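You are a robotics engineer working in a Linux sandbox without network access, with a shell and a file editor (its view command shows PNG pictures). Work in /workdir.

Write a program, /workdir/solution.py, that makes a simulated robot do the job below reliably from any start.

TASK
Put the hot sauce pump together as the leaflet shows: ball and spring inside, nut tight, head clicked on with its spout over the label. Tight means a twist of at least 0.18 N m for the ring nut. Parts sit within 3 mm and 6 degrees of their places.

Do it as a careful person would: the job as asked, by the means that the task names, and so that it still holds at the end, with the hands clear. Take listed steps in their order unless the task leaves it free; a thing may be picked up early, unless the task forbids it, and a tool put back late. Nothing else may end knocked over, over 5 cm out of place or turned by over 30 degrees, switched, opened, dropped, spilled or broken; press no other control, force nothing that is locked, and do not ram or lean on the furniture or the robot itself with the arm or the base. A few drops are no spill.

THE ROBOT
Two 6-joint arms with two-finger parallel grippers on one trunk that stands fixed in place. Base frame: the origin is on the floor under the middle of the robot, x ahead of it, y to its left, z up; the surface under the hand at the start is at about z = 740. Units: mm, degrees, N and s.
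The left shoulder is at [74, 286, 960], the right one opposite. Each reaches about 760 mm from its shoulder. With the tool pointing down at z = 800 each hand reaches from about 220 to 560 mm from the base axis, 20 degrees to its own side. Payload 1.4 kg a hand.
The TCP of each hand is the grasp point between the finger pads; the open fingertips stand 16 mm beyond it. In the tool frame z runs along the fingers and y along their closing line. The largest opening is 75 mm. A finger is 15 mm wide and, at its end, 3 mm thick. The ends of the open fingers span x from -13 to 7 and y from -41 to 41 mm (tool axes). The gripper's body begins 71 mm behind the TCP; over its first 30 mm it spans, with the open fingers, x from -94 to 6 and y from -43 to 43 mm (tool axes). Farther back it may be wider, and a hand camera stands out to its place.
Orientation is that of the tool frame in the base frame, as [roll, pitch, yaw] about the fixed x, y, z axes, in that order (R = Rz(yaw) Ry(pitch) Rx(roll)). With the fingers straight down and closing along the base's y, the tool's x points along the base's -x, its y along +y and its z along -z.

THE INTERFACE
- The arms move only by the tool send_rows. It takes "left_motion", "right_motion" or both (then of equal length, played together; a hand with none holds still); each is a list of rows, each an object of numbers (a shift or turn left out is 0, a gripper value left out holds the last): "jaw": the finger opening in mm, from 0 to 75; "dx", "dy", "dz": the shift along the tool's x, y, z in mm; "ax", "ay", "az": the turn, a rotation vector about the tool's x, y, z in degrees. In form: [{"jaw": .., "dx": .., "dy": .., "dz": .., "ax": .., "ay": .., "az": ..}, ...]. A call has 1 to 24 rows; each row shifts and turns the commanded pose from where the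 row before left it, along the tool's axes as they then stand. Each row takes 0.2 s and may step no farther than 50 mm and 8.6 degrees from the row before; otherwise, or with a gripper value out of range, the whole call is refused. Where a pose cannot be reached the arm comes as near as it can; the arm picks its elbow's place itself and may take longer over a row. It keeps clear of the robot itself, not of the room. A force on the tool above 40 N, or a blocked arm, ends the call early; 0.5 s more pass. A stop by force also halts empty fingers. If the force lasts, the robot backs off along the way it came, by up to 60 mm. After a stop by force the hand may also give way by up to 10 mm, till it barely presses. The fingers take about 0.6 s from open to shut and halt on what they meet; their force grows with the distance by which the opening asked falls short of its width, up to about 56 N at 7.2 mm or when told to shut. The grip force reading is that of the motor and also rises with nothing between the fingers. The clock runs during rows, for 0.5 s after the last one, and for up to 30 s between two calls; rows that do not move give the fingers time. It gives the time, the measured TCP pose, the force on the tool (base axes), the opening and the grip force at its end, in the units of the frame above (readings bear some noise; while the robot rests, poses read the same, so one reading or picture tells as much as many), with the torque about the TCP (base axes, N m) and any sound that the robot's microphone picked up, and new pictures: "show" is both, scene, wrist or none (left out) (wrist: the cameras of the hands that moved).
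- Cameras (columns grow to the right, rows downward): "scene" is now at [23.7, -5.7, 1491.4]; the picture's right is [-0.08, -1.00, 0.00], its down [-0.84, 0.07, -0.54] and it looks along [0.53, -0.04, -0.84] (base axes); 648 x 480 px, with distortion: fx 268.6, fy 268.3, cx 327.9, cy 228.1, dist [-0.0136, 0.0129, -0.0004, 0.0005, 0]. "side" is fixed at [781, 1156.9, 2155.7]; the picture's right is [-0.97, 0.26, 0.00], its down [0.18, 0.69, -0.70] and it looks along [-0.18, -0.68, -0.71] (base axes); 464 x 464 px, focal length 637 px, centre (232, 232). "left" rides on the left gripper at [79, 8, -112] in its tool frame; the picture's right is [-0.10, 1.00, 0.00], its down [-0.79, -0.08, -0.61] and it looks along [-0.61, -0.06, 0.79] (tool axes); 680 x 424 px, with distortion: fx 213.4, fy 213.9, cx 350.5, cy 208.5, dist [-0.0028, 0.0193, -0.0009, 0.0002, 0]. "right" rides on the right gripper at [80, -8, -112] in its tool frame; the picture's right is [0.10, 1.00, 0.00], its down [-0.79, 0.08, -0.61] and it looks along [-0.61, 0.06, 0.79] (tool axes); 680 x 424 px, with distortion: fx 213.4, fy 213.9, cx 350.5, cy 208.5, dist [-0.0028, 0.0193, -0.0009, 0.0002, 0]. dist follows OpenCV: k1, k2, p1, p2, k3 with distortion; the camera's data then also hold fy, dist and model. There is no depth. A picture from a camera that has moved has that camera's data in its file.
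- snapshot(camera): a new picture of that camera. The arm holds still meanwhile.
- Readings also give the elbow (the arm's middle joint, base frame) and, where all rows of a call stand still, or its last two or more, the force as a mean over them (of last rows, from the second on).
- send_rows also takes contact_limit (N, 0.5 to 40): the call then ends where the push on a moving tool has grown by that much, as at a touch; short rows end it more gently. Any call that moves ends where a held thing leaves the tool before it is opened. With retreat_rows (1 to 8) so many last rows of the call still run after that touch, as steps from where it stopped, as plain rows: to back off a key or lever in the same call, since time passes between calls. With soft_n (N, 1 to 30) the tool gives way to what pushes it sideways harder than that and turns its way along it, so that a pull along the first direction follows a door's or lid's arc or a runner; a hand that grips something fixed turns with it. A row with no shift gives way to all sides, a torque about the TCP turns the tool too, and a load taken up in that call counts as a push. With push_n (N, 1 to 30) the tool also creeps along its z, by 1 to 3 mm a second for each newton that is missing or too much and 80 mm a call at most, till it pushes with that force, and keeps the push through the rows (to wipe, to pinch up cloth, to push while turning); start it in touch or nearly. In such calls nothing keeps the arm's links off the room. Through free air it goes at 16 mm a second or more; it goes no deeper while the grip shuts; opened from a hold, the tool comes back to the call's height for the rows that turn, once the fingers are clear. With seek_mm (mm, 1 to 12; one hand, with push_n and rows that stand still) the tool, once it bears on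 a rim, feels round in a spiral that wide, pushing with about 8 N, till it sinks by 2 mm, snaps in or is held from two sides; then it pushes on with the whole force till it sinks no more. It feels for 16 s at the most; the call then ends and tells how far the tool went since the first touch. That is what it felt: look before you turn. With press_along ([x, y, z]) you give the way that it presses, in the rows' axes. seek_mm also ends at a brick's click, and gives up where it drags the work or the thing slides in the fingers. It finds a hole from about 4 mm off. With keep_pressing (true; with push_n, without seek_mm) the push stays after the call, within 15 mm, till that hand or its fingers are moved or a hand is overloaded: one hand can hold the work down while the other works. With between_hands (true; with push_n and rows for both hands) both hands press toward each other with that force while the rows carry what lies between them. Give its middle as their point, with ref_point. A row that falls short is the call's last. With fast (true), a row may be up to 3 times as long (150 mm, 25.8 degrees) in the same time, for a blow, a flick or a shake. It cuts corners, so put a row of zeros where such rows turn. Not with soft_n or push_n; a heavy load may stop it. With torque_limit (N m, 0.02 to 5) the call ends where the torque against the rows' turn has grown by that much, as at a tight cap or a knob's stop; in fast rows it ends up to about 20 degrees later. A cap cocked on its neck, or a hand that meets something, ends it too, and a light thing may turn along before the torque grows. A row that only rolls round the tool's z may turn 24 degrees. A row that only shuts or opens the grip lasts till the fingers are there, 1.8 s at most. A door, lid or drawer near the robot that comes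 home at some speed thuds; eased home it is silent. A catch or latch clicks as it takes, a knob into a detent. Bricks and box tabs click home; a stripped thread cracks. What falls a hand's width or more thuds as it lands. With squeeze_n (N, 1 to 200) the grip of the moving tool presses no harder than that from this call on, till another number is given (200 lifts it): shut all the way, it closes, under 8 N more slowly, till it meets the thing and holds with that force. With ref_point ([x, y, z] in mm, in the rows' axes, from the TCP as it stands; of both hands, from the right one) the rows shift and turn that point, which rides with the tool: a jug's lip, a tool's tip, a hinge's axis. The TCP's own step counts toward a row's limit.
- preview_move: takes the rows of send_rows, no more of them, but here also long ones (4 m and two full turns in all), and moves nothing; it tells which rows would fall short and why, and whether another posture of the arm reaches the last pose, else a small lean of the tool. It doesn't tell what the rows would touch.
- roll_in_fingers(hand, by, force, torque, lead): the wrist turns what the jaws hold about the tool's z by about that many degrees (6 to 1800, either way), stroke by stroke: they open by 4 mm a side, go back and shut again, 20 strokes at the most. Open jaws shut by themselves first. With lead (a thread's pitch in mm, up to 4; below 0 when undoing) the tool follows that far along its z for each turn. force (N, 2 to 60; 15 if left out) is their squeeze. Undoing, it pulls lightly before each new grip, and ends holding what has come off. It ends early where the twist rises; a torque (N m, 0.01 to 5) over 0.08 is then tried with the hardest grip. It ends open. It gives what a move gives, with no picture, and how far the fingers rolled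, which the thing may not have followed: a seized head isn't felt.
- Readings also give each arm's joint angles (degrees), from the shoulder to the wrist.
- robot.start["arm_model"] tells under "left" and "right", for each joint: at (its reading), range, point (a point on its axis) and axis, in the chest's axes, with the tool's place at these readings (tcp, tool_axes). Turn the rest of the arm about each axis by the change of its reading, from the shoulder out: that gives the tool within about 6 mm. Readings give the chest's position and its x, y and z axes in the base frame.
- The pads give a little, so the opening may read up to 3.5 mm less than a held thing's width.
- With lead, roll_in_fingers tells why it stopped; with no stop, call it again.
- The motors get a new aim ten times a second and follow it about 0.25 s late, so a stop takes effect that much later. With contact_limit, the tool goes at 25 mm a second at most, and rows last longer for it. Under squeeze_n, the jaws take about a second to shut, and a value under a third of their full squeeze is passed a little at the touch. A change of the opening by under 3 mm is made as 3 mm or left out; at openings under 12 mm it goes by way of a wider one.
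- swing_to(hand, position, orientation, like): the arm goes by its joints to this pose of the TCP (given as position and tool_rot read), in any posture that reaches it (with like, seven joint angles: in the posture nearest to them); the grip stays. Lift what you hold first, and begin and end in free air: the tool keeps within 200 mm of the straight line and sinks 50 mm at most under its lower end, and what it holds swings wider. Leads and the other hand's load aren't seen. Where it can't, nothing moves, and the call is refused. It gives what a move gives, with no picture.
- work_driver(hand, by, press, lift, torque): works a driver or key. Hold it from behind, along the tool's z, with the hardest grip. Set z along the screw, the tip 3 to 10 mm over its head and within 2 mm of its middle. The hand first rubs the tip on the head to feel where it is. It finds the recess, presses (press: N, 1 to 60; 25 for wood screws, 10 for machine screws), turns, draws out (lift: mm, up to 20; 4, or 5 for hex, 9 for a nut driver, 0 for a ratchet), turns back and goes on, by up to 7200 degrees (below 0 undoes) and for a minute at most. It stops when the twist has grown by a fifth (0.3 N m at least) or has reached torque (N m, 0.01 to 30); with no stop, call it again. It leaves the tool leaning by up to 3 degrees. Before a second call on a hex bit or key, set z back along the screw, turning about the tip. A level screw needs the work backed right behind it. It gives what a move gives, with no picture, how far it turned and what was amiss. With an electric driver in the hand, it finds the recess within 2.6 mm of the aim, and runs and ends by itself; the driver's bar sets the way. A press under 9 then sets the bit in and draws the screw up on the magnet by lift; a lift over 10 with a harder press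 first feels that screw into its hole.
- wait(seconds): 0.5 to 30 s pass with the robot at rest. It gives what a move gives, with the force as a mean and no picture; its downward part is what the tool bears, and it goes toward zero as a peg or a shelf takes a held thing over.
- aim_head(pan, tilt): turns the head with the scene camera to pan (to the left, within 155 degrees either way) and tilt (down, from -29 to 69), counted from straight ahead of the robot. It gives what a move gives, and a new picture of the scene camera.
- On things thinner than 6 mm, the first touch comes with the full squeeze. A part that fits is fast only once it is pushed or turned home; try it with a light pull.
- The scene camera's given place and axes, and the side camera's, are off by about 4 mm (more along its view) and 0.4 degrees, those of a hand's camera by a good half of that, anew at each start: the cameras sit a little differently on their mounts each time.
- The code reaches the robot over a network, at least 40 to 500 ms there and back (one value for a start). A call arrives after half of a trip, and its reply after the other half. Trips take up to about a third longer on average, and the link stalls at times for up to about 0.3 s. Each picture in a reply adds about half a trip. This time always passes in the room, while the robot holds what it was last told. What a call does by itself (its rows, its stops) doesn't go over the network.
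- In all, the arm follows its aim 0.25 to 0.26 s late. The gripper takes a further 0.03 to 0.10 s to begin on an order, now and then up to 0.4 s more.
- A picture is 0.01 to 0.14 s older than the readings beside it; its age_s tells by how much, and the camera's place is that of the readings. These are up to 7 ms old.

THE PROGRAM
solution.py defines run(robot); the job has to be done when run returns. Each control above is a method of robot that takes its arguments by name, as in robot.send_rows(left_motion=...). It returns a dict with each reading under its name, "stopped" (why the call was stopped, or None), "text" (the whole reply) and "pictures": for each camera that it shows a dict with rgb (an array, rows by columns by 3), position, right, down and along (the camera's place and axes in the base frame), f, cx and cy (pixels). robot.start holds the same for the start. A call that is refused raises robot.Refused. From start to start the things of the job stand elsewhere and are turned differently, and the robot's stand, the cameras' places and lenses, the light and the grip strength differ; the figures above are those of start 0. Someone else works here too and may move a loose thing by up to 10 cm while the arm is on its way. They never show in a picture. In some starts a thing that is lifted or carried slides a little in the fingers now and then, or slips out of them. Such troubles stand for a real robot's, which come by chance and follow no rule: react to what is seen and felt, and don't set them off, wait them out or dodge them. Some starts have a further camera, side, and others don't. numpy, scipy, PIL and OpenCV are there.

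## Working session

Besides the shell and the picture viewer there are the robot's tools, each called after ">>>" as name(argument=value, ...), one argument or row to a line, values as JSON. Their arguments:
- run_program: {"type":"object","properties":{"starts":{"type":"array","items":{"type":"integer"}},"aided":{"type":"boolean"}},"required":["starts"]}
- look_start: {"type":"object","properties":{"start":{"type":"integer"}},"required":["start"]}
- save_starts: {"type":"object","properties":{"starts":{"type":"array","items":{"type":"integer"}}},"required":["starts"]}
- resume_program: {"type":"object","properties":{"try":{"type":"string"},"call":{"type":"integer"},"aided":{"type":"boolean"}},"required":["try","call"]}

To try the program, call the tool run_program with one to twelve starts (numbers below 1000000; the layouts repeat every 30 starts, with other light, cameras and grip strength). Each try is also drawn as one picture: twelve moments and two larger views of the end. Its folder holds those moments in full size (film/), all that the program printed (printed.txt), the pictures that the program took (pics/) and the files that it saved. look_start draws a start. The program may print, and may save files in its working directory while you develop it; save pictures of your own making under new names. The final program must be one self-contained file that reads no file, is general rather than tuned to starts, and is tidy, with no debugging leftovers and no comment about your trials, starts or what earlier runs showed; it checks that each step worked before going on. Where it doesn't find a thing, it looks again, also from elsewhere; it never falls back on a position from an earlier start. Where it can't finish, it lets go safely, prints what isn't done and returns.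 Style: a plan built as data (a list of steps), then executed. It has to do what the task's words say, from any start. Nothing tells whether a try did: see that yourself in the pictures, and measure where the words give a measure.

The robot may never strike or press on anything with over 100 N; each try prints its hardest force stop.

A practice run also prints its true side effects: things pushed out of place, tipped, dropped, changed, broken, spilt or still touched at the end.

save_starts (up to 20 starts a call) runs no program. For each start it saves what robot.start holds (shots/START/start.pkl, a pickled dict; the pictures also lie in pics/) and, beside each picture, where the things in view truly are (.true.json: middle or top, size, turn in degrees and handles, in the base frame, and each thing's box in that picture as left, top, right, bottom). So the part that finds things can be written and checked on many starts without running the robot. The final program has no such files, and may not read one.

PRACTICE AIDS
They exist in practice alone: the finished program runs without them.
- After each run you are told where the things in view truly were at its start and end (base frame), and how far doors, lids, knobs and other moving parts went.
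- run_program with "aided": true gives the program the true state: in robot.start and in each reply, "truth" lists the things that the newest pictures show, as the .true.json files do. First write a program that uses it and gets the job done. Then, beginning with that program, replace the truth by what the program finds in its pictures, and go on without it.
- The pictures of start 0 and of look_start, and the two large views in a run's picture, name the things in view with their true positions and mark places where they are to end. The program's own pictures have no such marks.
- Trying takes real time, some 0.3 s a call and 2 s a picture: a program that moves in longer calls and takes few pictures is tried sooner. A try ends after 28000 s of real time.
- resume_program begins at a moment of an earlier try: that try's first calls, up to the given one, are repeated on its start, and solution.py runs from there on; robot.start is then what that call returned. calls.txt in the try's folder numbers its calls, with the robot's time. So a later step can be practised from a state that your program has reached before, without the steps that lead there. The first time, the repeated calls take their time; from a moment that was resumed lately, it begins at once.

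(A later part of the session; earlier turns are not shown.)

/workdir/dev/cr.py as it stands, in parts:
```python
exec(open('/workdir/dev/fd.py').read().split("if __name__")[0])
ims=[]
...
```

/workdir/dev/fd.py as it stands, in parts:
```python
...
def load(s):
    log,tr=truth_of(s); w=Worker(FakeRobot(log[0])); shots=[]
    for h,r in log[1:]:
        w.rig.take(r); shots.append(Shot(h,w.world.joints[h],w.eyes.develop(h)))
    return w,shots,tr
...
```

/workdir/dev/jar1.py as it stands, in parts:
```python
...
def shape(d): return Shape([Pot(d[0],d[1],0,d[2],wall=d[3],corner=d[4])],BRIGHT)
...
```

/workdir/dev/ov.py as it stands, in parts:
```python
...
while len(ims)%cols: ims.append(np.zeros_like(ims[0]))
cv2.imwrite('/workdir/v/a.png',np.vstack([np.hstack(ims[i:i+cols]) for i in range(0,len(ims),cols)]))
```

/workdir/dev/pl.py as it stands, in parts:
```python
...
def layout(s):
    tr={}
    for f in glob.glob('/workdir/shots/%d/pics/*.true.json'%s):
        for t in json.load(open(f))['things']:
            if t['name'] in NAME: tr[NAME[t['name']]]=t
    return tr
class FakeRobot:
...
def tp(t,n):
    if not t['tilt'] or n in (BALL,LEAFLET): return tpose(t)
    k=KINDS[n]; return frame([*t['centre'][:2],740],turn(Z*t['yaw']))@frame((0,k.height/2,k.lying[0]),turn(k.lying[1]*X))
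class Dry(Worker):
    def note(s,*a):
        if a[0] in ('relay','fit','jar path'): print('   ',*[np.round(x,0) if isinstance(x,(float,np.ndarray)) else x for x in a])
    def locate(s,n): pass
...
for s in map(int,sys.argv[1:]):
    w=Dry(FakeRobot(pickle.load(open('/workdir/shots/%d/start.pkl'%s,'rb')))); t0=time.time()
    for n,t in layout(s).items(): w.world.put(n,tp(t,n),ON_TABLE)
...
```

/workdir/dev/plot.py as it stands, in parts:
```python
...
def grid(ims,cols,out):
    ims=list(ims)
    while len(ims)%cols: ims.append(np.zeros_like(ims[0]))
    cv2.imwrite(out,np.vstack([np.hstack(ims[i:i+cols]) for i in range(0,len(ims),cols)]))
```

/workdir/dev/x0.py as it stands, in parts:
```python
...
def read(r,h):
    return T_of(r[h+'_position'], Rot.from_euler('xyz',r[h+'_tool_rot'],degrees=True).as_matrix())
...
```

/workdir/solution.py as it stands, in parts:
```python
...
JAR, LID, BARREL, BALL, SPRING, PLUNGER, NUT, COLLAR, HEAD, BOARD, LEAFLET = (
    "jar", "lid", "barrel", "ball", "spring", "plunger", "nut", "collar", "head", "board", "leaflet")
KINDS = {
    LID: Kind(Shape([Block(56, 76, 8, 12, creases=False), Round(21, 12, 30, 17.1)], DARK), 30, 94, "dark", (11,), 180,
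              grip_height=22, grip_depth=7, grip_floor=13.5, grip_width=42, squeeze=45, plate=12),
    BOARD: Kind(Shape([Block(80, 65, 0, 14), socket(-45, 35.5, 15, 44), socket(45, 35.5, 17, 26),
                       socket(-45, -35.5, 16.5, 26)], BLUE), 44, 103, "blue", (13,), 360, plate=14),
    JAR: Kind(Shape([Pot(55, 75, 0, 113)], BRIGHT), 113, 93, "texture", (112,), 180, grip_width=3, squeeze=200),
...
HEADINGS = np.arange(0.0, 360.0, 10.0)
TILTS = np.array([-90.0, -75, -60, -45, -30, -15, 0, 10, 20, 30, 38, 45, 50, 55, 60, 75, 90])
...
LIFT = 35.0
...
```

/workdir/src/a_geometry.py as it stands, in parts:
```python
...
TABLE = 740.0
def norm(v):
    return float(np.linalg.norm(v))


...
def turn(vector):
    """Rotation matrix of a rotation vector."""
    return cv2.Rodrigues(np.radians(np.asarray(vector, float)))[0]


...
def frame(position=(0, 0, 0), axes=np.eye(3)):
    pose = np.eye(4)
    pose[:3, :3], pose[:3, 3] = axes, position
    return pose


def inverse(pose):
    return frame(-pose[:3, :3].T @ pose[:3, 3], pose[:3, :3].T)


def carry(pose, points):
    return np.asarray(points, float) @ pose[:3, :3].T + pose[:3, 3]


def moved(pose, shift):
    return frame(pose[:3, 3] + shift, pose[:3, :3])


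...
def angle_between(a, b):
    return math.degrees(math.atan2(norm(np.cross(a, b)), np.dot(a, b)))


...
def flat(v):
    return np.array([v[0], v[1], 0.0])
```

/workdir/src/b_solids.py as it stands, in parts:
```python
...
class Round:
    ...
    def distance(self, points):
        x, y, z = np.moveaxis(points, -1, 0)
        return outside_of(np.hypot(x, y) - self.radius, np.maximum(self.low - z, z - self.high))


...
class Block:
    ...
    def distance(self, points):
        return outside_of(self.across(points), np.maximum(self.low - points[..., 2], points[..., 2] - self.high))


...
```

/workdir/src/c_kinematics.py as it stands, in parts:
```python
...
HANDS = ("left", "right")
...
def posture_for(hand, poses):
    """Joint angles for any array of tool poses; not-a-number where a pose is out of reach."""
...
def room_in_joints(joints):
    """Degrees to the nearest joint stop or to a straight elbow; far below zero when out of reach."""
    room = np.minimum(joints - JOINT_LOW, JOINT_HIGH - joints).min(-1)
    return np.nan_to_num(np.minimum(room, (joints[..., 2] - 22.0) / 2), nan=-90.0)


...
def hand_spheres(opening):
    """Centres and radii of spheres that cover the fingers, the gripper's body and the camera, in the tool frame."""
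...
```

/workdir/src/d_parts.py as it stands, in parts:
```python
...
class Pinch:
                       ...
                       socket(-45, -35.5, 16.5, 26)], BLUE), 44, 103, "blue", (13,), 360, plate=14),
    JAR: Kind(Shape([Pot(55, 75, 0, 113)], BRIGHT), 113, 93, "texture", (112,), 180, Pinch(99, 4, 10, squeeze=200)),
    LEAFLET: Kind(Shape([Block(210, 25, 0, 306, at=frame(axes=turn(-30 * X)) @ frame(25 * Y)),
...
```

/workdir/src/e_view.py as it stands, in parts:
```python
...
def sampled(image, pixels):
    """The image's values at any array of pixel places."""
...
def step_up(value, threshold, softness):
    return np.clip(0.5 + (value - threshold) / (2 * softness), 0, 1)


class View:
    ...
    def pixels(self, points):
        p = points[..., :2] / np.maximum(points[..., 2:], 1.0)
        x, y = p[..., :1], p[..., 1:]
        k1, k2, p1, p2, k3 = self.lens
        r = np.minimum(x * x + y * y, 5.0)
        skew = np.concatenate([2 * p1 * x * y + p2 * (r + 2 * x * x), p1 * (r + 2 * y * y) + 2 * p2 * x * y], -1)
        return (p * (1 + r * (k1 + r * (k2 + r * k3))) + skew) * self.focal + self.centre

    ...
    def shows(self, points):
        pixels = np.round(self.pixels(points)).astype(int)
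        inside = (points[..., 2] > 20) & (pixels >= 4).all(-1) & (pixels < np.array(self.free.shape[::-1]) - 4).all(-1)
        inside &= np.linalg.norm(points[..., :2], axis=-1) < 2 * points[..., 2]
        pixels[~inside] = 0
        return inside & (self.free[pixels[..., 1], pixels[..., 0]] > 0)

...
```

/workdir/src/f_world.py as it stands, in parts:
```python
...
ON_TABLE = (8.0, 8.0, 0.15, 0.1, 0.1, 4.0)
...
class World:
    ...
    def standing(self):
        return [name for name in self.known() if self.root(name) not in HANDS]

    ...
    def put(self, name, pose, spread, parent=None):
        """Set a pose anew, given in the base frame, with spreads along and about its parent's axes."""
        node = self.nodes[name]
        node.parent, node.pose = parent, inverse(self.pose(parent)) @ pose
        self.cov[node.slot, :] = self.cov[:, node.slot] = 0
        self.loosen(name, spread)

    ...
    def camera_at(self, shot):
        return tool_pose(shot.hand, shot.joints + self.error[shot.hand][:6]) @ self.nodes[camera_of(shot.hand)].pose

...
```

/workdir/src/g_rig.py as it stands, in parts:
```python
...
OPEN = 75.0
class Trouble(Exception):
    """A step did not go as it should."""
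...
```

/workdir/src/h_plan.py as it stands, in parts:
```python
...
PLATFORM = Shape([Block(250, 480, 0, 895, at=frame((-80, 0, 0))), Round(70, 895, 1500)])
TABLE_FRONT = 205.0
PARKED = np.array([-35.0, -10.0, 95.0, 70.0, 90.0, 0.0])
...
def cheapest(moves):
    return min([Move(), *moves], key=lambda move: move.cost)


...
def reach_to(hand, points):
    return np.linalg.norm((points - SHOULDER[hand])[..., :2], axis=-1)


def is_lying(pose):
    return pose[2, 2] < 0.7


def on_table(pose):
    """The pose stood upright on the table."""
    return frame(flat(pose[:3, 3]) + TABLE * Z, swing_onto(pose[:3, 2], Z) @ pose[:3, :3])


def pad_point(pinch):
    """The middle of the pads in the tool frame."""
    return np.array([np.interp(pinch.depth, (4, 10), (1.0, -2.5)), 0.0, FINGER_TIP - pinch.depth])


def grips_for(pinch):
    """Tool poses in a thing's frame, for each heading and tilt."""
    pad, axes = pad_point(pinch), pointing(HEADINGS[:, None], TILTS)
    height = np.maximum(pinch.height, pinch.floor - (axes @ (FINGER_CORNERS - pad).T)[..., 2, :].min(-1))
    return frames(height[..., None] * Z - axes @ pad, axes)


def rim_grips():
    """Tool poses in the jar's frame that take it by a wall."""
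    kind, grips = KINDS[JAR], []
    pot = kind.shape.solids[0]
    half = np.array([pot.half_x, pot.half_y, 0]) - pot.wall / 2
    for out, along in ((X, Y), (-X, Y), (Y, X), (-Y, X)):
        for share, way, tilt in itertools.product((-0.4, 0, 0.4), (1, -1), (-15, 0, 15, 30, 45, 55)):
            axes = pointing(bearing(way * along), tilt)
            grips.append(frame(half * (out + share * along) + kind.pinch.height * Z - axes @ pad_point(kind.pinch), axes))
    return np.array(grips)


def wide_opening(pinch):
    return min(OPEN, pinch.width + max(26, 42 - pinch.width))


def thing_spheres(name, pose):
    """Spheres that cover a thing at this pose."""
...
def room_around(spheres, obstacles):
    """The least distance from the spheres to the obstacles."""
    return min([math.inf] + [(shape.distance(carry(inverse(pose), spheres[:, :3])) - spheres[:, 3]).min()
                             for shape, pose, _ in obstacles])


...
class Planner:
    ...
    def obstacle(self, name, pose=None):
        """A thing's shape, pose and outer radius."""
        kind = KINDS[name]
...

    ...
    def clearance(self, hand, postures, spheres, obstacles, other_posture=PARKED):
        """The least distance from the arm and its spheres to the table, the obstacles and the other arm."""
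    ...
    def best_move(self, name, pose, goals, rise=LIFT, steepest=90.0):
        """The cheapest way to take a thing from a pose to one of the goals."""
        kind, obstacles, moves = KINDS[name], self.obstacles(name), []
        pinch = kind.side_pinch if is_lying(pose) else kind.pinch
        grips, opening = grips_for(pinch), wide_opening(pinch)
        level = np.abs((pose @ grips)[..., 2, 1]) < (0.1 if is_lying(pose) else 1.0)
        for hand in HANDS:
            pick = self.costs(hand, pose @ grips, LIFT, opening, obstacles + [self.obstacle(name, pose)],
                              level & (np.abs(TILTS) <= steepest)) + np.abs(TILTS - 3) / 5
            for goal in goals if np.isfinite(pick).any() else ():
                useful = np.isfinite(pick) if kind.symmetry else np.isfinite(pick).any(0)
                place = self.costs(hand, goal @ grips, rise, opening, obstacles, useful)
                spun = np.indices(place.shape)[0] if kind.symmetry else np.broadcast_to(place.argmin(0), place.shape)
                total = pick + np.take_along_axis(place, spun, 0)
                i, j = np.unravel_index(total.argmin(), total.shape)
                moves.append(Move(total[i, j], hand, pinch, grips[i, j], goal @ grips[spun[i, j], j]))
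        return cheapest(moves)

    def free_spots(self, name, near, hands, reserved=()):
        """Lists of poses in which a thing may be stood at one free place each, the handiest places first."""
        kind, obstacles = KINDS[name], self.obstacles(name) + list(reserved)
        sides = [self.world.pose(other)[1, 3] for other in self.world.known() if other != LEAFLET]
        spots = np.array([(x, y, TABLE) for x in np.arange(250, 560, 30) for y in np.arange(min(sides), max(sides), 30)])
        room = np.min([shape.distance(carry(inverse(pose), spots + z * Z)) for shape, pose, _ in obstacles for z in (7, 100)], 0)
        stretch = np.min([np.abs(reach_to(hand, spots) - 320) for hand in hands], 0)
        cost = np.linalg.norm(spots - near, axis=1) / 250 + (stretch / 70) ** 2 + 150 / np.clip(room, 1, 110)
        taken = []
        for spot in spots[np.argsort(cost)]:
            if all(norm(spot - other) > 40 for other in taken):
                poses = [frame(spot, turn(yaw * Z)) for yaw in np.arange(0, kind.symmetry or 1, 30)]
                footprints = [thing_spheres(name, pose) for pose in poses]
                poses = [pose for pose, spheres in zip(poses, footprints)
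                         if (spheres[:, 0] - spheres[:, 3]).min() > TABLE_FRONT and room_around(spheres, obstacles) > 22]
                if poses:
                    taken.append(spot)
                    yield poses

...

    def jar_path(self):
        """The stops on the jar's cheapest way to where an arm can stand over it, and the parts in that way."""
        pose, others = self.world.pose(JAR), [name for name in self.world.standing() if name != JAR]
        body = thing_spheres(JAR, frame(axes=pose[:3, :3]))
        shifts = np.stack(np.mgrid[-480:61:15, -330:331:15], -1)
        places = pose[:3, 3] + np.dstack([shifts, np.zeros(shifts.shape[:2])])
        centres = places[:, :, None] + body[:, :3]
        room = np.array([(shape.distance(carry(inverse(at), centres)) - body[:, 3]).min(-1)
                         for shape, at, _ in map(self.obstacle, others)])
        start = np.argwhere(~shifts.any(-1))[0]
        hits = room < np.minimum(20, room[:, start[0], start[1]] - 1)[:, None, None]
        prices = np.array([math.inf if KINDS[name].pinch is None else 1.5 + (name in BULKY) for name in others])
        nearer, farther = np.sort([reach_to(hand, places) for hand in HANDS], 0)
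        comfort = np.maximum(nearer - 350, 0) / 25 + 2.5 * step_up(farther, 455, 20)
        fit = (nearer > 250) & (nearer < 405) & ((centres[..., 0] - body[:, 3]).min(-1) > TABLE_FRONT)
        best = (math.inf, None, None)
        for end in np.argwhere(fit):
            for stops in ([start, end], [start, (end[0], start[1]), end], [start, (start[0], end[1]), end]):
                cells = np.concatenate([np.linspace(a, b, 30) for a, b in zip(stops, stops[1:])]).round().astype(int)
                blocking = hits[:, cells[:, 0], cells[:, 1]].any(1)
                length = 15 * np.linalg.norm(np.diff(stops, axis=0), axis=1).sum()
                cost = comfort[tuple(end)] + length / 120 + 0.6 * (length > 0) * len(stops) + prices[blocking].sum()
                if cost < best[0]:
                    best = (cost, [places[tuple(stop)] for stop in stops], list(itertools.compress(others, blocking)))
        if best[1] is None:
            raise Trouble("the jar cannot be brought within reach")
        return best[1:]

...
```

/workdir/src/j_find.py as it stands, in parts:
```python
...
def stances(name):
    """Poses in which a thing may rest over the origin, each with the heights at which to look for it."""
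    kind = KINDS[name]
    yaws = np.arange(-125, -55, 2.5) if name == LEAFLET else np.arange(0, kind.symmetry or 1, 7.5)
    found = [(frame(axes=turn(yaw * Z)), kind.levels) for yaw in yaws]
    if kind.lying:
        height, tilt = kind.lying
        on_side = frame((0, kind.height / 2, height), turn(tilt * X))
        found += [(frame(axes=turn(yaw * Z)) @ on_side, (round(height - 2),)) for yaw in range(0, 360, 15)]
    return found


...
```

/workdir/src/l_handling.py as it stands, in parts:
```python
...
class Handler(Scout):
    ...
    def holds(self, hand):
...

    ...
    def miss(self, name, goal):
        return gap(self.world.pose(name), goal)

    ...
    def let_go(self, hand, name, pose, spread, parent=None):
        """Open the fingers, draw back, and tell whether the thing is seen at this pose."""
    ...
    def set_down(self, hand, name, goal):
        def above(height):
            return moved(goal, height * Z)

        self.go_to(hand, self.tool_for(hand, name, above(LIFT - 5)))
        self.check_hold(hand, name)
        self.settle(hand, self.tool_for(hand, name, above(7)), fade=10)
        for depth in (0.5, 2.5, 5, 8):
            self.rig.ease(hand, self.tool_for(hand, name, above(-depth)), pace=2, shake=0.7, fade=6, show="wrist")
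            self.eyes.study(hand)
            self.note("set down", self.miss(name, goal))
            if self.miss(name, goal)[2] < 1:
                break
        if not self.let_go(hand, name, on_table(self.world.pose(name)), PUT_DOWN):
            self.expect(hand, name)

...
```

```bash
cd /workdir && export OMP_NUM_THREADS=1 OPENBLAS_NUM_THREADS=1; timeout 550 python dev/pl.py $(seq 0 29) 2>&1 | sed 's/\.0//g; s/  */ /g; s/ right/ R/g; s/ left/ L/g' | awk '/== start/{printf "\n"} {printf "%s |",$0}' | sed -E 's/ fit [a-z]+ [LR] [0-9]+ [0-9]+;//g; s/jar path/P/g' | cut -c1-600
```

```text
== start 0 [456. -98.] | P [[456, -98], [306, -53]] [] | drag R 4 [ 2. -74.] 0 [306. -53.] | P [[306, -53], [306, -53]] [] | relay barrel R 33 [ 400. -240.] 38 | relay plunger R 32 [ 400. -240.] 45 | time 1 |
== start 1 [563. 145.] | P [[563, 145], [308, 55]] ['lid', 'nut'] | relay lid L 13 [340. 278.] 0 | P [[563, 145], [308, 55]] ['nut'] | relay nut R 14 [280. -82.] 0 | P [[563, 145], [308, 55]] [] | drag L 7 [-54. 33.] 15 [308. 55.] | P [[308, 55], [308, 55]] [] | relay head L 36 [370. 390.] 30 | time 2 |
== start 2 [568. 6.] | P [[568, 6], [388, 216]] [] | drag L 9 [-5. 74.] 30 [388. 216.] | P [[388, 216], [388, 216]] [] | relay ball R 30 [280. 57.] 0 | relay spring R 24 [280. 57.] 0 | relay plunger R 23 [280. 57.] 0 | relay nut R 29 [280. 57.] 10 | time 3 |
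== start 3 [ 403. -108.] | P [[403, -108], [298, -63]] [] | drag R 5 [-54. -32.] 0 [298. -63.] | P [[298, -630000000000001], [298, -630000000000001]] [] | relay spring R 31 [ 370. -218.] 30 | time 1 |
== start 4 [ 346. -123.] | P [[346, -123], [346, -123]] [] | relay barrel R 36 [ 340. -421.] 45 | relay head L 32 [310. 20.] 0 | time 1 |
== start 5 [409. -84.] | P [[409, -84], [304, -54]] [] | drag R 4 [ 2. -74.] 0 [304. -54.] | P [[304, -54], [304, -54]] [] | relay lid R 41 [370. 159.] 38 | time 1 |
== start 6 [538. -7.] | P [[538, -7], [298, -7], [298, -52]] ['plunger'] | relay plunger R 12 [ 340. -194.] 0 | P [[538, -7], [298, -7], [298, -52]] [] | drag R 9 [ 54. -33.] 15 [298. -7.] | P [[298, -7], [298, -7]] [] | relay nut R 35 [ 370. -150.] 30 | time 1 |
== start 7 [633. -53.] | P [[633, -53], [633, -23], [273, -23]] ['barrel', 'ball'] | relay barrel R 11 [ 340. -205.] 0 | P [[633, -53], [633, -23], [273, -23]] ['ball'] | relay ball R 16 [ 340. -415.] 0 | P [[633, -53], [633, -23], [273, -23]] [] | drag R 12 [ 6. 74.] 45 [633. -23.] | P [[633, -23], [273, -23]] [] | drag R 22 [-15. 74.] 45 [363. -23.] | P [[363, -23], [303, -53]] [] | drag R 5 [54. 32.] 0 [303. -53.] | P [[303, -530000000000001], [303, -530000000000001]] [] | relay lid L 40 [370. 125.] 45 | relay nut R 36 [ 370. -415.] 38 | time 2 |
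== start 8 [ 437. -117.] | P [[437, -117], [287, -72]] [] | drag R 7 [-54. -32.] 0 [287. -72.] | P [[287, -72], [287, -72]] [] | relay collar R 48 [ 400. -222.] 45 | relay head L 38 [340. 108.] 45 | time 1 |
== start 9 [ 505. -163.] | P [[505, -163], [505, 47], [295, 47]] ['lid'] | relay lid R 14 [ 310. -478.] 0 | P [[505, -163], [505, 47], [295, 47]] [] | drag R 11 [ 25. -74.] 15 [505. 47.] | P [[505, 47], [295, 47]] [] | drag L 8 [ 54. -33.] 15 [295. 47.] | P [[295, 47], [295, 47]] [] | time 2 |
== start 10 [554. -85.] | P [[554, -85], [299, -55]] ['collar', 'plunger', 'spring'] | relay collar L 18 [280. 117.] 0 | P [[554, -85], [299, -55]] ['plunger', 'spring'] |TROUBLE neither hand can move the plunger | time 1 |
== start 11 [ 489. -141.] | P [[489, -141], [294, -66]] ['collar', 'barrel'] | relay collar R 18 [ 370. -279.] 0 | P [[489, -141], [294, -66]] ['barrel'] | relay barrel L 12 [340. 141.] 10 | P [[489, -141], [294, -66]] [] | drag R 7 [-25. 74.] 15 [294. -66.] | P [[294, -66], [294, -66]] [] | relay spring R 29 [ 370. -399.] 30 | time 2 |
== start 12 [470. -50.] | P [[470, -50], [305, -50]] [] | drag R 5 [ 24. -74.] 0 [305. -50.] | P [[305, -500000000000001], [305, -500000000000001]] [] |TROUBLE neither hand can move the spring | time 1 |
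== start 13 [ 477. -133.] | P [[477, -133], [297, -58]] ['lid'] | relay lid L 16 [370. 159.] 0 | P [[477, -133], [297, -58]] [] | drag R 7 [54. 33.] 15 [297. -58.] | P [[297, -57.99999999999999], [297, -57.99999999999999]] [] | time 1 |
== start 14 [472. -49.] | P [[472, -49], [307, -49]] [] | drag R 5 [ 2. -74.] 0 [307. -49.] | P [[307, -49], [307, -49]] [] | relay spring R 44 [ 340. -333.] 50 | relay nut R 38 [370. 181.] 38 | time 1 |
== start 15 [554. 117.] | P [[554, 117], [299, 57]] ['head'] | relay head L 12 [340. 251.] 0 | P [[554, 117], [299, 57]] [] | drag L 5 [ 54. -33.] 15 [299. 57.] | P [[299, 57], [299, 57]] [] | time 1 |
== start 16 [545. -61.] | P [[545, -61], [305, 59]] ['lid'] | relay lid R 14 [ 310. -462.] 10 | P [[545, -61], [305, 59]] [] | drag R 5 [ 25. -74.] 15 [305. 59.] | P [[305, 59], [305, 59]] [] | relay spring R 46 [ 280. -111.] 50 | time 3 |
== start 17 [511. -22.] | P [[511, -22], [301, 68]] ['head'] | relay head R 11 [ 280. -117.] 0 | P [[511, -22], [301, 68]] [] | drag R 8 [-54. -4.] 15 [301. 68.] | P [[301, 68], [301, 68]] [] | time 1 |
== start 18 [ 471. -140.] | P [[471, -140], [306, -50]] ['spring'] | relay spring L 14 [310. 107.] 0 | P [[471, -140], [306, -50]] [] | drag R 7 [ 2. -74.] 0 [306. -50.] | P [[306, -50], [306, -50]] [] | relay lid L 40 [ 490. -163.] 45 | relay barrel R 33 [ 370. -163.] 38 | time 2 |
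== start 19 [462. -58.] | P [[462, -58], [297, -58]] ['collar'] | relay collar L 18 [340. 133.] 0 | P [[462, -58], [297, -58]] [] | drag R 8 [-19. -74.] 0 [297. -58.] | P [[297, -58], [297, -58]] [] | relay nut R 37 [ 310. -220.] 30 | relay head R 43 [ 340. -250.] 38 | time 2 |
== start 20 [584. 60.] | P [[584, 60], [299, 60]] ['collar', 'barrel'] | relay collar L 19 [340. 230.] 0 | P [[584, 60], [299, 60]] ['barrel'] | relay barrel R 12 [ 340. -190.] 10 | P [[584, 60], [299, 60]] [] | drag L 11 [-25. 74.] 15 [299. 60.] | P [[299, 6000000000000014], [299, 6000000000000014]] [] | relay plunger R 31 [ 370. -220.] 30 | relay head L 36 [400. 270.] 38 | time 2 |
== start 21 [573. 64.] | P [[573, 64], [288, 64]] ['collar', 'barrel'] | relay collar L 16 [370. 239.] 0 | P [[573, 64], [288, 64]] ['barrel'] | relay barrel R 18 [ 400. -301.] 30 | P [[573, 64], [288, 64]] [] | drag L 13 [-25. 74.] 15 [288. 64.] | P [[288, 640000000000003], [288, 640000000000003]] [] | time 2 |
== start 22 [ 513. -154.] | P [[513, -154], [288, -64]] ['barrel'] | relay barrel R 11 [ 370. -315.] 0 | P [[513, -154], [288, -64]] [] | drag R 7 [-54. 25.] 15 [288. -64.] | P [[288, -64], [288, -64]] [] | relay collar R 42 [ 400. -215.] 38 | relay head R 34 [ 400. -215.] 38 | time 2 |
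== start 23 [521. -1.] | P [[521, -1], [296, 44]] ['collar'] | relay collar R 17 [ 310. -108.] 0 | P [[521, -1], [296, 44]] [] | drag R 7 [ 4. -74.] 15 [296. 44.] | P [[296, 44], [296, 44]] [] | time 1 |
== start 24 [572. -94.] | P [[572, -94], [572, 41], [287, 41]] ['lid'] |TROUBLE neither hand can move the lid | time 2 |
== start 25 [481. 117.] | P [[481, 117], [301, 57]] [] | drag L 6 [ 2. 74.] 0 [301. 57.] | P [[301, 57], [301, 57]] [] | relay lid L 41 [340. 250.] 45 | relay spring L 39 [ 370. -189.] 55 | time 1 |
== start 26 [585. 15.] | P [[585, 15], [300, 45]] ['lid'] | relay lid L 15 [340. 232.] 0 | P [[585, 15], [300, 45]] [] | drag R 16 [-27. 74.] 30 [371. 38.] | P [[371.25, 37.5], [311.25, 52.5]] [] | drag R 4 [-4. 74.] 15 [311. 52.] | P [[311.25, 52.5], [311.25, 52.5]] [] | time 1 |
== start 27 [552. -27.] | P [[552, -27], [372, 138]] ['collar'] | relay collar R 20 [ 370. -119.] 20 | P [[552, -27], [372, 138]] [] | drag R 6 [-5. 74.] 30 [372. 138.] | P [[372, 138], [372, 138]] [] | relay barrel R 25 [280. 1.] 0 | relay ball R 31 [280. 1.] 10 | relay spring R 25 [280. 1.] 10 | relay plunger R 23 [280. 25.] 0 | relay nut R 34 [280. 11.] 30 | time 4 |
== start 28 [ 520. -145.] | P [[520, -145], [310, -145], [310, -55]] ['ball'] | relay ball R 15 [ 310. -481.] 0 | P [[520, -145], [310, -145], [310, -55]] [] | drag R 5 [ 2. -74.] 0 [ 310. -145.] | P [[310, -145], [310, -55]] [] | drag R 5 [-54. -2.] 0 [310. -55.] | P [[310, -550000000000001], [310, -550000000000001]] [] | time 1 |
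== start 29 [719. -1.] | P [[719, -1], [719, -316], [404, -316]] ['nut', 'plunger'] | relay nut R 19 [ 340. -157.] 20 | P [[719, -1], [719, -316], [404, -316]] ['plunger'] | relay plunger R 11 [280. -46.] 0 | P [[719, -1], [719, -316], [404, -316]] [] |TROUBLE no drag | time 1 |
```

```bash
cd /workdir && cat > dev/top.py <<'E'
import sys; A=sys.argv[1:]; sys.argv=['x']; __name__='x'
exec(open('/workdir/dev/fd.py').read())
ims=[]
for s in map(int,A):
    w,shots,tr=load(s)
    G=np.stack(np.meshgrid(np.arange(1000,0,-4.),np.arange(750,-800,-4.),[740.],indexing='ij'),-1)[:,:,0]
    st=[]
    for sh in shots:
        a=carry(inverse(w.world.camera_at(sh)),G); ok=sh.view.shows(a); c=sampled(sh.view.colour,sh.view.pixels(a)); c[~ok]=np.nan; st.append(c)
    im=np.nan_to_num(np.nanmedian(st,0))[...,::-1].astype(np.uint8).copy()
    for x in (200,): cv2.line(im,(0,(1000-x)//4),(999,(1000-x)//4),(0,255,255),1)
    for y in (-400,0,400): cv2.line(im,((750-y)//4,0),((750-y)//4,20),(0,255,255),1)
    cv2.putText(im,str(s),(3,14),0,.5,(0,255,255)); ims.append(im)
grid(ims,4,'/workdir/v/a.png')
E
python -W ignore dev/top.py $(seq 0 15)
```

```text
(no output)
```

View /workdir/v/a.png

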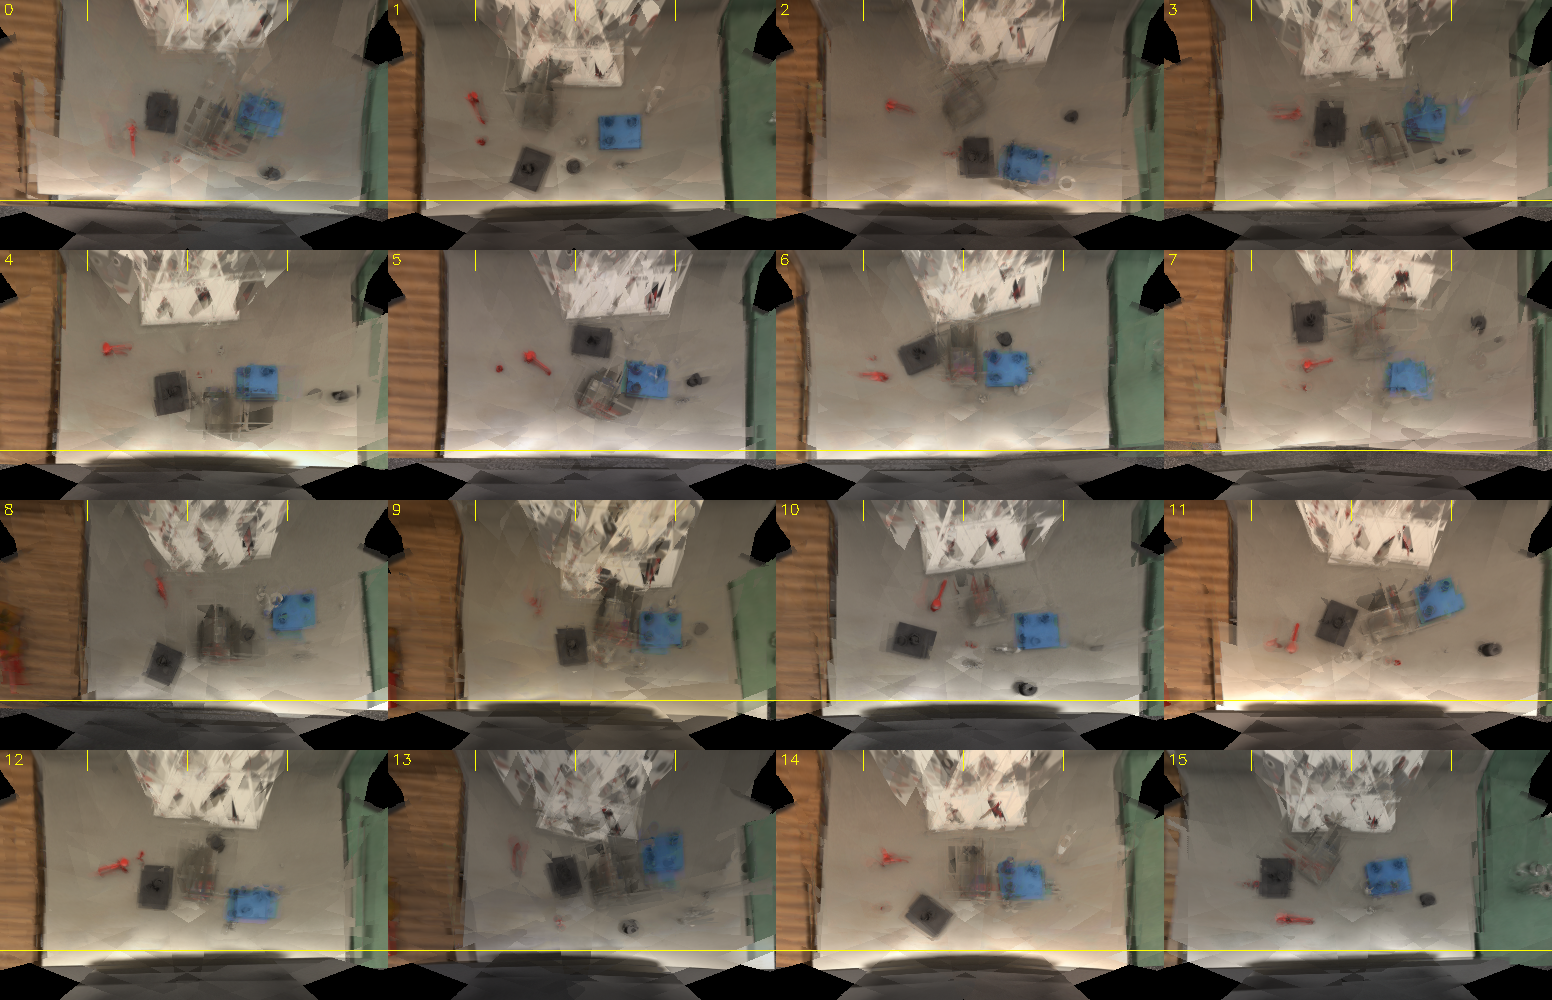

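```bash
cd /workdir && cat > dev/ed.py <<'E'
import os; os.chdir('/workdir')
def sub(path,a,b):
    import glob
    path=glob.glob('src/%s*'%path)[0] if len(path)==1 else path
    s=open(path).read(); assert s.count(a)==1,(path,s.count(a),a); open(path,'w').write(s.replace(a,b))
def cut(path,a,b,new):
    import glob
    path=glob.glob('src/%s*'%path)[0] if len(path)==1 else path
    s=open(path).read(); i=s.index(a); j=s.index(b,i) if b else len(s); open(path,'w').write(s[:i]+new+s[j:])
E
python - <<'E'
exec(open('/workdir/dev/ed.py').read())
sub('h','TABLE_FRONT = 205.0','TABLE_FRONT = 215.0\nSPOTS = np.array([(x, y, TABLE) for x in range(250, 560, 30) for y in range(-450, 361, 30)], float)')
sub('h','''itertools.product((-0.4, 0, 0.4), (1, -1), (-15, 0, 15, 30, 45, 55))''','''itertools.product(np.arange(-0.6, 0.7, 0.2), (1, -1), (-15, 0, 15, 30, 45, 55, 65, 75))''')
sub('h','''        level = np.abs((pose @ grips)[..., 2, 1]) < (0.1 if is_lying(pose) else 1.0)
        for hand in HANDS:
            pick = self.costs(hand, pose @ grips, LIFT, opening, obstacles + [self.obstacle(name, pose)],
                              level & (np.abs(TILTS) <= steepest)) + np.abs(TILTS - 3) / 5
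            for goal in goals if np.isfinite(pick).any() else ():
                useful = np.isfinite(pick) if kind.symmetry else np.isfinite(pick).any(0)
                place = self.costs(hand, goal @ grips, rise, opening, obstacles, useful)
''','''
        def level(at):
            return np.abs((at @ grips)[..., 2, 1]) < (0.1 if is_lying(at) else 1.0)

        for hand in HANDS:
            lean = np.degrees(np.arccos(np.clip(-(pose @ grips)[..., 2, 2], -1, 1)))
            pick = lean / 5 + self.costs(hand, pose @ grips, LIFT, opening, obstacles + [self.obstacle(name, pose)],
                                         level(pose) & (np.abs(TILTS) <= steepest))
            for goal in goals if np.isfinite(pick).any() else ():
                useful = np.isfinite(pick) if kind.symmetry else np.isfinite(pick).any(0)
                place = self.costs(hand, goal @ grips, rise, opening, obstacles, useful & level(goal))
''')
cut('h','    def free_spots(','    def jar_path(','''    def free_spots(self, name, hands, reserved=(), lying=False):
        """Lists of poses in which a thing may be put at one free place each, the handiest places first."""
        kind, obstacles = KINDS[name], self.obstacles(name) + list(reserved)
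        room = np.min([shape.distance(carry(inverse(pose), SPOTS + z * Z)) for shape, pose, _ in obstacles for z in (7, 100)], 0)
        stretch = np.min([np.abs(reach_to(hand, SPOTS) - 320) for hand in hands], 0)
        cost = np.linalg.norm(SPOTS - self.world.pose(name)[:3, 3], axis=1) / 250 + (stretch / 70) ** 2
        stance, period = (on_side(name), 360) if lying else (np.eye(4), kind.symmetry or 1)
        taken = []
        for spot in SPOTS[np.argsort(cost + 150 / np.clip(room, 1, 110))]:
            if all(norm(spot - other) > 40 for other in taken) and len(taken) < 40:
                poses = [frame(spot, turn(yaw * Z)) @ stance for yaw in np.arange(0, period, 30)]
                footprints = [thing_spheres(name, pose) for pose in poses]
                poses = [pose for pose, spheres in zip(poses, footprints)
                         if (spheres[:, 0] - spheres[:, 3]).min() > TABLE_FRONT and room_around(spheres, obstacles) > 22]
                if poses:
                    taken.append(spot)
                    yield poses

    def relay(self, name, hands, onward=lambda pose: 0.0, reserved=()):
        """The best move to a free place near these hands; onward gives the cost of going on from there.
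        A lying thing is stood up, or else laid where it can be stood up from."""
        pose = self.world.pose(name)

        def search(lying, further):
            moves = []
            for goals in self.free_spots(name, hands, reserved, lying):
                for some in [[goal] for goal in goals] if lying else [goals]:
                    move = self.best_move(name, pose, some)
                    if move.hand:
                        move.cost += min(further(move.goal()), 100.0) + 0.4 * len(moves)
                        moves.append(move)
                if sum(move.cost < 100 for move in moves) >= 4:
                    break
            return cheapest(moves)

        move = search(False, onward)
        if move.hand or not is_lying(pose):
            return move
        upright = [goals[0] for goals in itertools.islice(self.free_spots(name, hands, reserved), 5)]
        return search(True, lambda laid: self.best_move(name, laid, upright).cost)

    def resting_place(self, hand, name):
        """A pose on the table to which a hand can bring what it holds."""
        held, obstacles = self.world.nodes[name].pose, self.obstacles()
        for lying in (False, True) if KINDS[name].lying else (False,):
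            for goals in self.free_spots(name, [hand], lying=lying):
                spins = (0,) if KINDS[name].symmetry else HEADINGS
                goals = np.array([goal @ frame(axes=turn(spin * Z)) for goal in goals for spin in spins])
                costs = self.costs(hand, goals @ inverse(held), LIFT, OPEN, obstacles)
                if np.isfinite(costs.min()):
                    return goals[costs.argmin()]
        raise Trouble(f"there is no place to put the {name} down")

''')
sub('h','''def pad_point(''','''def on_side(name):
    """The pose of a thing that lies with its middle over the origin."""
    height, tilt = KINDS[name].lying
    return frame((0, KINDS[name].height / 2, height), turn(tilt * X))


def pad_point(''')
sub('j','''        height, tilt = kind.lying
        on_side = frame((0, kind.height / 2, height), turn(tilt * X))
        found += [(frame(axes=turn(yaw * Z)) @ on_side, (round(height - 2),)) for yaw in range(0, 360, 15)]''','''        found += [(frame(axes=turn(yaw * Z)) @ on_side(name), (round(kind.lying[0] - 2),)) for yaw in range(0, 360, 15)]''')
sub('l','''        if not self.let_go(hand, name, on_table(self.world.pose(name)), PUT_DOWN):''','''        if not self.let_go(hand, name, moved(goal, flat(self.miss(name, goal))), PUT_DOWN):''')
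sub('h','''                length = 15 * np.linalg.norm(np.diff(stops, axis=0), axis=1).sum()
                cost = comfort[tuple(end)] + length / 120 + 0.6 * (length > 0) * len(stops) + prices[blocking].sum()''','''                steps = 15 * np.linalg.norm(np.diff(line, axis=0), axis=1)
                length = steps @ (1 + np.maximum(nearer[cells[1:, 0], cells[1:, 1]] - 520, 0) / 40)
                cost = comfort[tuple(end)] + length / 120 + 0.6 * (length > 0) * len(stops) + prices[blocking].sum()''')
sub('h','''                cells = np.concatenate([np.linspace(a, b, 30) for a, b in zip(stops, stops[1:])]).round().astype(int)
''','''                line = np.concatenate([np.linspace(a, b, 30) for a, b in zip(stops, stops[1:])])
                cells = line.round().astype(int)
''')
sub('h','2.5 * step_up(farther, 455, 20)','4 * step_up(farther, 455, 20)')
sub('d','Pinch(99, 4, 10, squeeze=200)','Pinch(102, 4, 8, squeeze=200)')
E
cat > dev/pall.sh <<'E'
export OMP_NUM_THREADS=1 OPENBLAS_NUM_THREADS=1; timeout 550 python /workdir/dev/pl.py "$@" 2>&1 | sed -E 's/\.0+[0-9]?\b//g; s/  */ /g; s/ right/ R/g; s/ left/ L/g' | grep -v '\] \[\]$' | awk '/== start/{printf "\n"} {printf "%s |",$0}' | sed -E 's/ fit [a-z]+ [LR] [0-9]+ [0-9]+;//g; s/jar path/P/g; s/\.[0-9]+//g' | cut -c1-700
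E
bash dev/pall.sh 2 7 9 10 12 14 16 24 27 29
```

```text
== start 2 [568. 6.] | drag L 9 [-5. 74.] 30 [403. 231.] | relay ball R 29 [280. 30.] 0 | relay spring R 23 [280. 60.] 0 | relay plunger R 23 [280. 30.] 0 | relay nut R 30 [280. 60.] 0 | time 3 |
== start 7 [633. -53.] | P [[633, -53], [633, -23], [288, -23]] ['barrel', 'ball'] | relay barrel R 11 [ 340. -180.] 0 | P [[633, -53], [633, -23], [288, -23]] ['ball'] | relay ball L 18 [340. 150.] 0 | drag L 12 [ -3. -74.] 55 [633. -23.] | drag L 21 [ 54. -36.] 45 [288. -23.] | relay lid L 39 [400. 330.] 45 | relay nut R 37 [ 370. -420.] 38 | time 3 |
== start 9 [ 505. -163.] | P [[505, -163], [505, 47], [310, 47]] ['lid'] | relay lid L 14 [370. 240.] 0 | drag L 11 [-54. -21.] 45 [505. 47.] | drag L 7 [ 18. -74.] 15 [310. 47.] | time 2 |
== start 10 [554. -85.] | P [[554, -85], [299, -55]] ['collar', 'plunger', 'spring'] | relay collar R 17 [280. 90.] 0 | P [[554, -85], [299, -55]] ['plunger', 'spring'] |TROUBLE neither hand can move the plunger | time 3 |
== start 12 [470. -50.] | drag R 5 [ 12. -74.] 0 [305. -50.] |TROUBLE neither hand can move the spring | time 4 |
== start 14 [472. -49.] | drag R 5 [ 1. -74.] 0 [307. -49.] | relay spring R 41 [ 370. -420.] 50 | relay nut R 39 [370. 180.] 38 | time 1 |
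== start 16 [545. -61.] | P [[545, -61], [320, 44]] ['lid'] | relay lid L 15 [370. 300.] 0 | drag R 5 [ 25. -74.] 15 [320. 44.] | relay spring R 46 [ 310. -450.] 45 | time 2 |
== start 24 [572. -94.] | P [[572, -94], [572, 41], [302, 41]] ['lid'] | relay lid L 13 [370. 330.] 0 | drag L 9 [-7. 74.] 45 [572. 41.] | drag L 12 [ 6. 74.] 30 [302. 56.] | relay plunger R 46 [ 310. -410.] 90 | relay plunger R 44 [ 310. -450.] 60 | time 2 |
== start 27 [552. -27.] | P [[552, -27], [312, -57]] ['lid', 'collar'] | relay lid L 13 [340. 180.] 0 | P [[552, -27], [312, -57]] ['collar'] | relay collar L 17 [250. 60.] 0 | drag R 8 [-35. 74.] 15 [312. -57.] | time 2 |
== start 29 [719. -1.] | P [[719, -1], [719, 59], [299, 59]] ['lid', 'head', 'barrel', 'ball'] | relay lid L 20 [400. 330.] 30 | P [[719, -1], [719, 59], [299, 59]] ['head', 'barrel', 'ball'] | relay head L 17 [ 310. -180.] 20 | P [[719, -1], [719, 59], [299, 59]] ['barrel', 'ball'] | relay barrel L 13 [310. 210.] 10 | P [[719, -1], [719, 59], [299, 59]] ['ball'] |TROUBLE neither hand can move the ball | time 2 |
```

```bash
cd /workdir && cat > dev/pd.py <<'E'
import sys; A=sys.argv[1:]; sys.argv=['x']
exec(open('/workdir/dev/pl.py').read())
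s=int(A[0]); name=A[1]
w=Dry(FakeRobot(pickle.load(open('/workdir/shots/%d/start.pkl'%s,'rb'))))
for n,t in layout(s).items(): w.world.put(n,tp(t,n),ON_TABLE); print(n,t['centre'],t['yaw'],t['tilt'],t['size'])
P=w.planner; pose=w.world.pose(name); k=KINDS[name]; pinch=k.side_pinch if is_lying(pose) else k.pinch; G=grips_for(pinch) if name!=JAR else rim_grips()
for h in HANDS:
    T=pose@G; q=posture_for(h,T); room=room_in_joints(q); sp=hand_spheres(wide_opening(pinch)); sp[sp[:,2]>5,3]-=4
    c=P.costs(h,T,LIFT,wide_opening(pinch),P.obstacles(name)+[P.obstacle(name)])
    ok=(room>0)&(np.abs(T[...,2,1])<.1)&(T[...,2,2]<0)
    for idx in map(tuple,np.argwhere(ok)):
        cl={n:round(float(P.clearance(h,q[idx][None],sp,[P.obstacle(n)] if n else [])[0])) for n in [None]+w.world.standing()}
        if cl[None]>-5: print(h,(HEADINGS[idx[0]],TILTS[idx[1]]) if name!=JAR else (G[idx][:2,3].round(),round(angle_between(G[idx][:3,2],-Z))),'room %.0f cost %.0f'%(room[idx],c[idx]),{n:v for n,v in cl.items() if v<cl[None] or n is None})
E
python dev/pd.py 10 plunger | sed 's/np.float64//g' | head -40; python dev/pd.py 29 ball | sed 's/np.float64//g'| head -50;
```

```text
jar [554.0, -85.0, 796.0] -168.0 0 [110.0, 150.0, 113.0]
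lid [431.0, 203.0, 755.0] -14.0 0 [112.0, 152.0, 30.0]
barrel [406.0, -483.0, 792.0] -72.0 0 [39.0, 39.0, 104.0]
ball [568.0, -345.0, 747.0] 65.0 0 [14.0, 14.0, 14.0]
spring [339.0, -31.0, 760.0] -33.0 0 [24.0, 23.0, 40.0]
plunger [399.0, -147.0, 751.0] 130.0 95 [26.0, 26.0, 81.0]
collar [416.0, -28.0, 747.0] 170.0 0 [24.0, 24.0, 14.0]
nut [246.0, -229.0, 750.0] -72.0 0 [50.0, 50.0, 21.0]
head [604.0, 109.0, 754.0] 70.0 0 [38.0, 123.0, 29.0]
board [467.0, -291.0, 762.0] -87.0 0 [160.0, 130.0, 44.0]
right ((270.0), (75.0)) room 13 cost inf {None: 8, 'jar': -17}
right ((270.0), (90.0)) room 31 cost inf {None: 9, 'jar': -14}
jar [719.0, -1.0, 796.0] 6.0 0 [110.0, 150.0, 113.0]
lid [617.0, 185.0, 755.0] 2.0 0 [112.0, 152.0, 30.0]
barrel [480.0, 173.0, 792.0] 28.0 0 [39.0, 39.0, 104.0]
ball [713.0, 108.0, 747.0] -132.0 0 [14.0, 14.0, 14.0]
spring [439.0, -138.0, 760.0] 149.0 0 [24.0, 23.0, 40.0]
plunger [446.0, -226.0, 780.0] -24.0 0 [26.0, 26.0, 81.0]
collar [507.0, 229.0, 747.0] -32.0 0 [24.0, 24.0, 14.0]
nut [609.0, -277.0, 750.0] 68.0 0 [50.0, 50.0, 21.0]
head [371.0, 199.0, 754.0] -134.0 0 [38.0, 123.0, 29.0]
board [570.0, -130.0, 762.0] -90.0 0 [160.0, 130.0, 44.0]
left ((90.0), (50.0)) room 3 cost inf {None: 4, 'lid': -8}
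left ((100.0), (50.0)) room 9 cost inf {None: 4, 'lid': -9, 'jar': 0}
left ((110.0), (45.0)) room 0 cost inf {None: 5, 'lid': 1, 'jar': -9}
left ((110.0), (50.0)) room 11 cost inf {None: 4, 'lid': -8, 'jar': -6}
left ((120.0), (45.0)) room 1 cost inf {None: 5, 'jar': -14}
left ((120.0), (50.0)) room 12 cost inf {None: 4, 'lid': -8, 'jar': -12}
left ((130.0), (50.0)) room 10 cost inf {None: 4, 'lid': -7, 'jar': -21}
left ((140.0), (50.0)) room 4 cost inf {None: 4, 'lid': -5, 'jar': -18}
```

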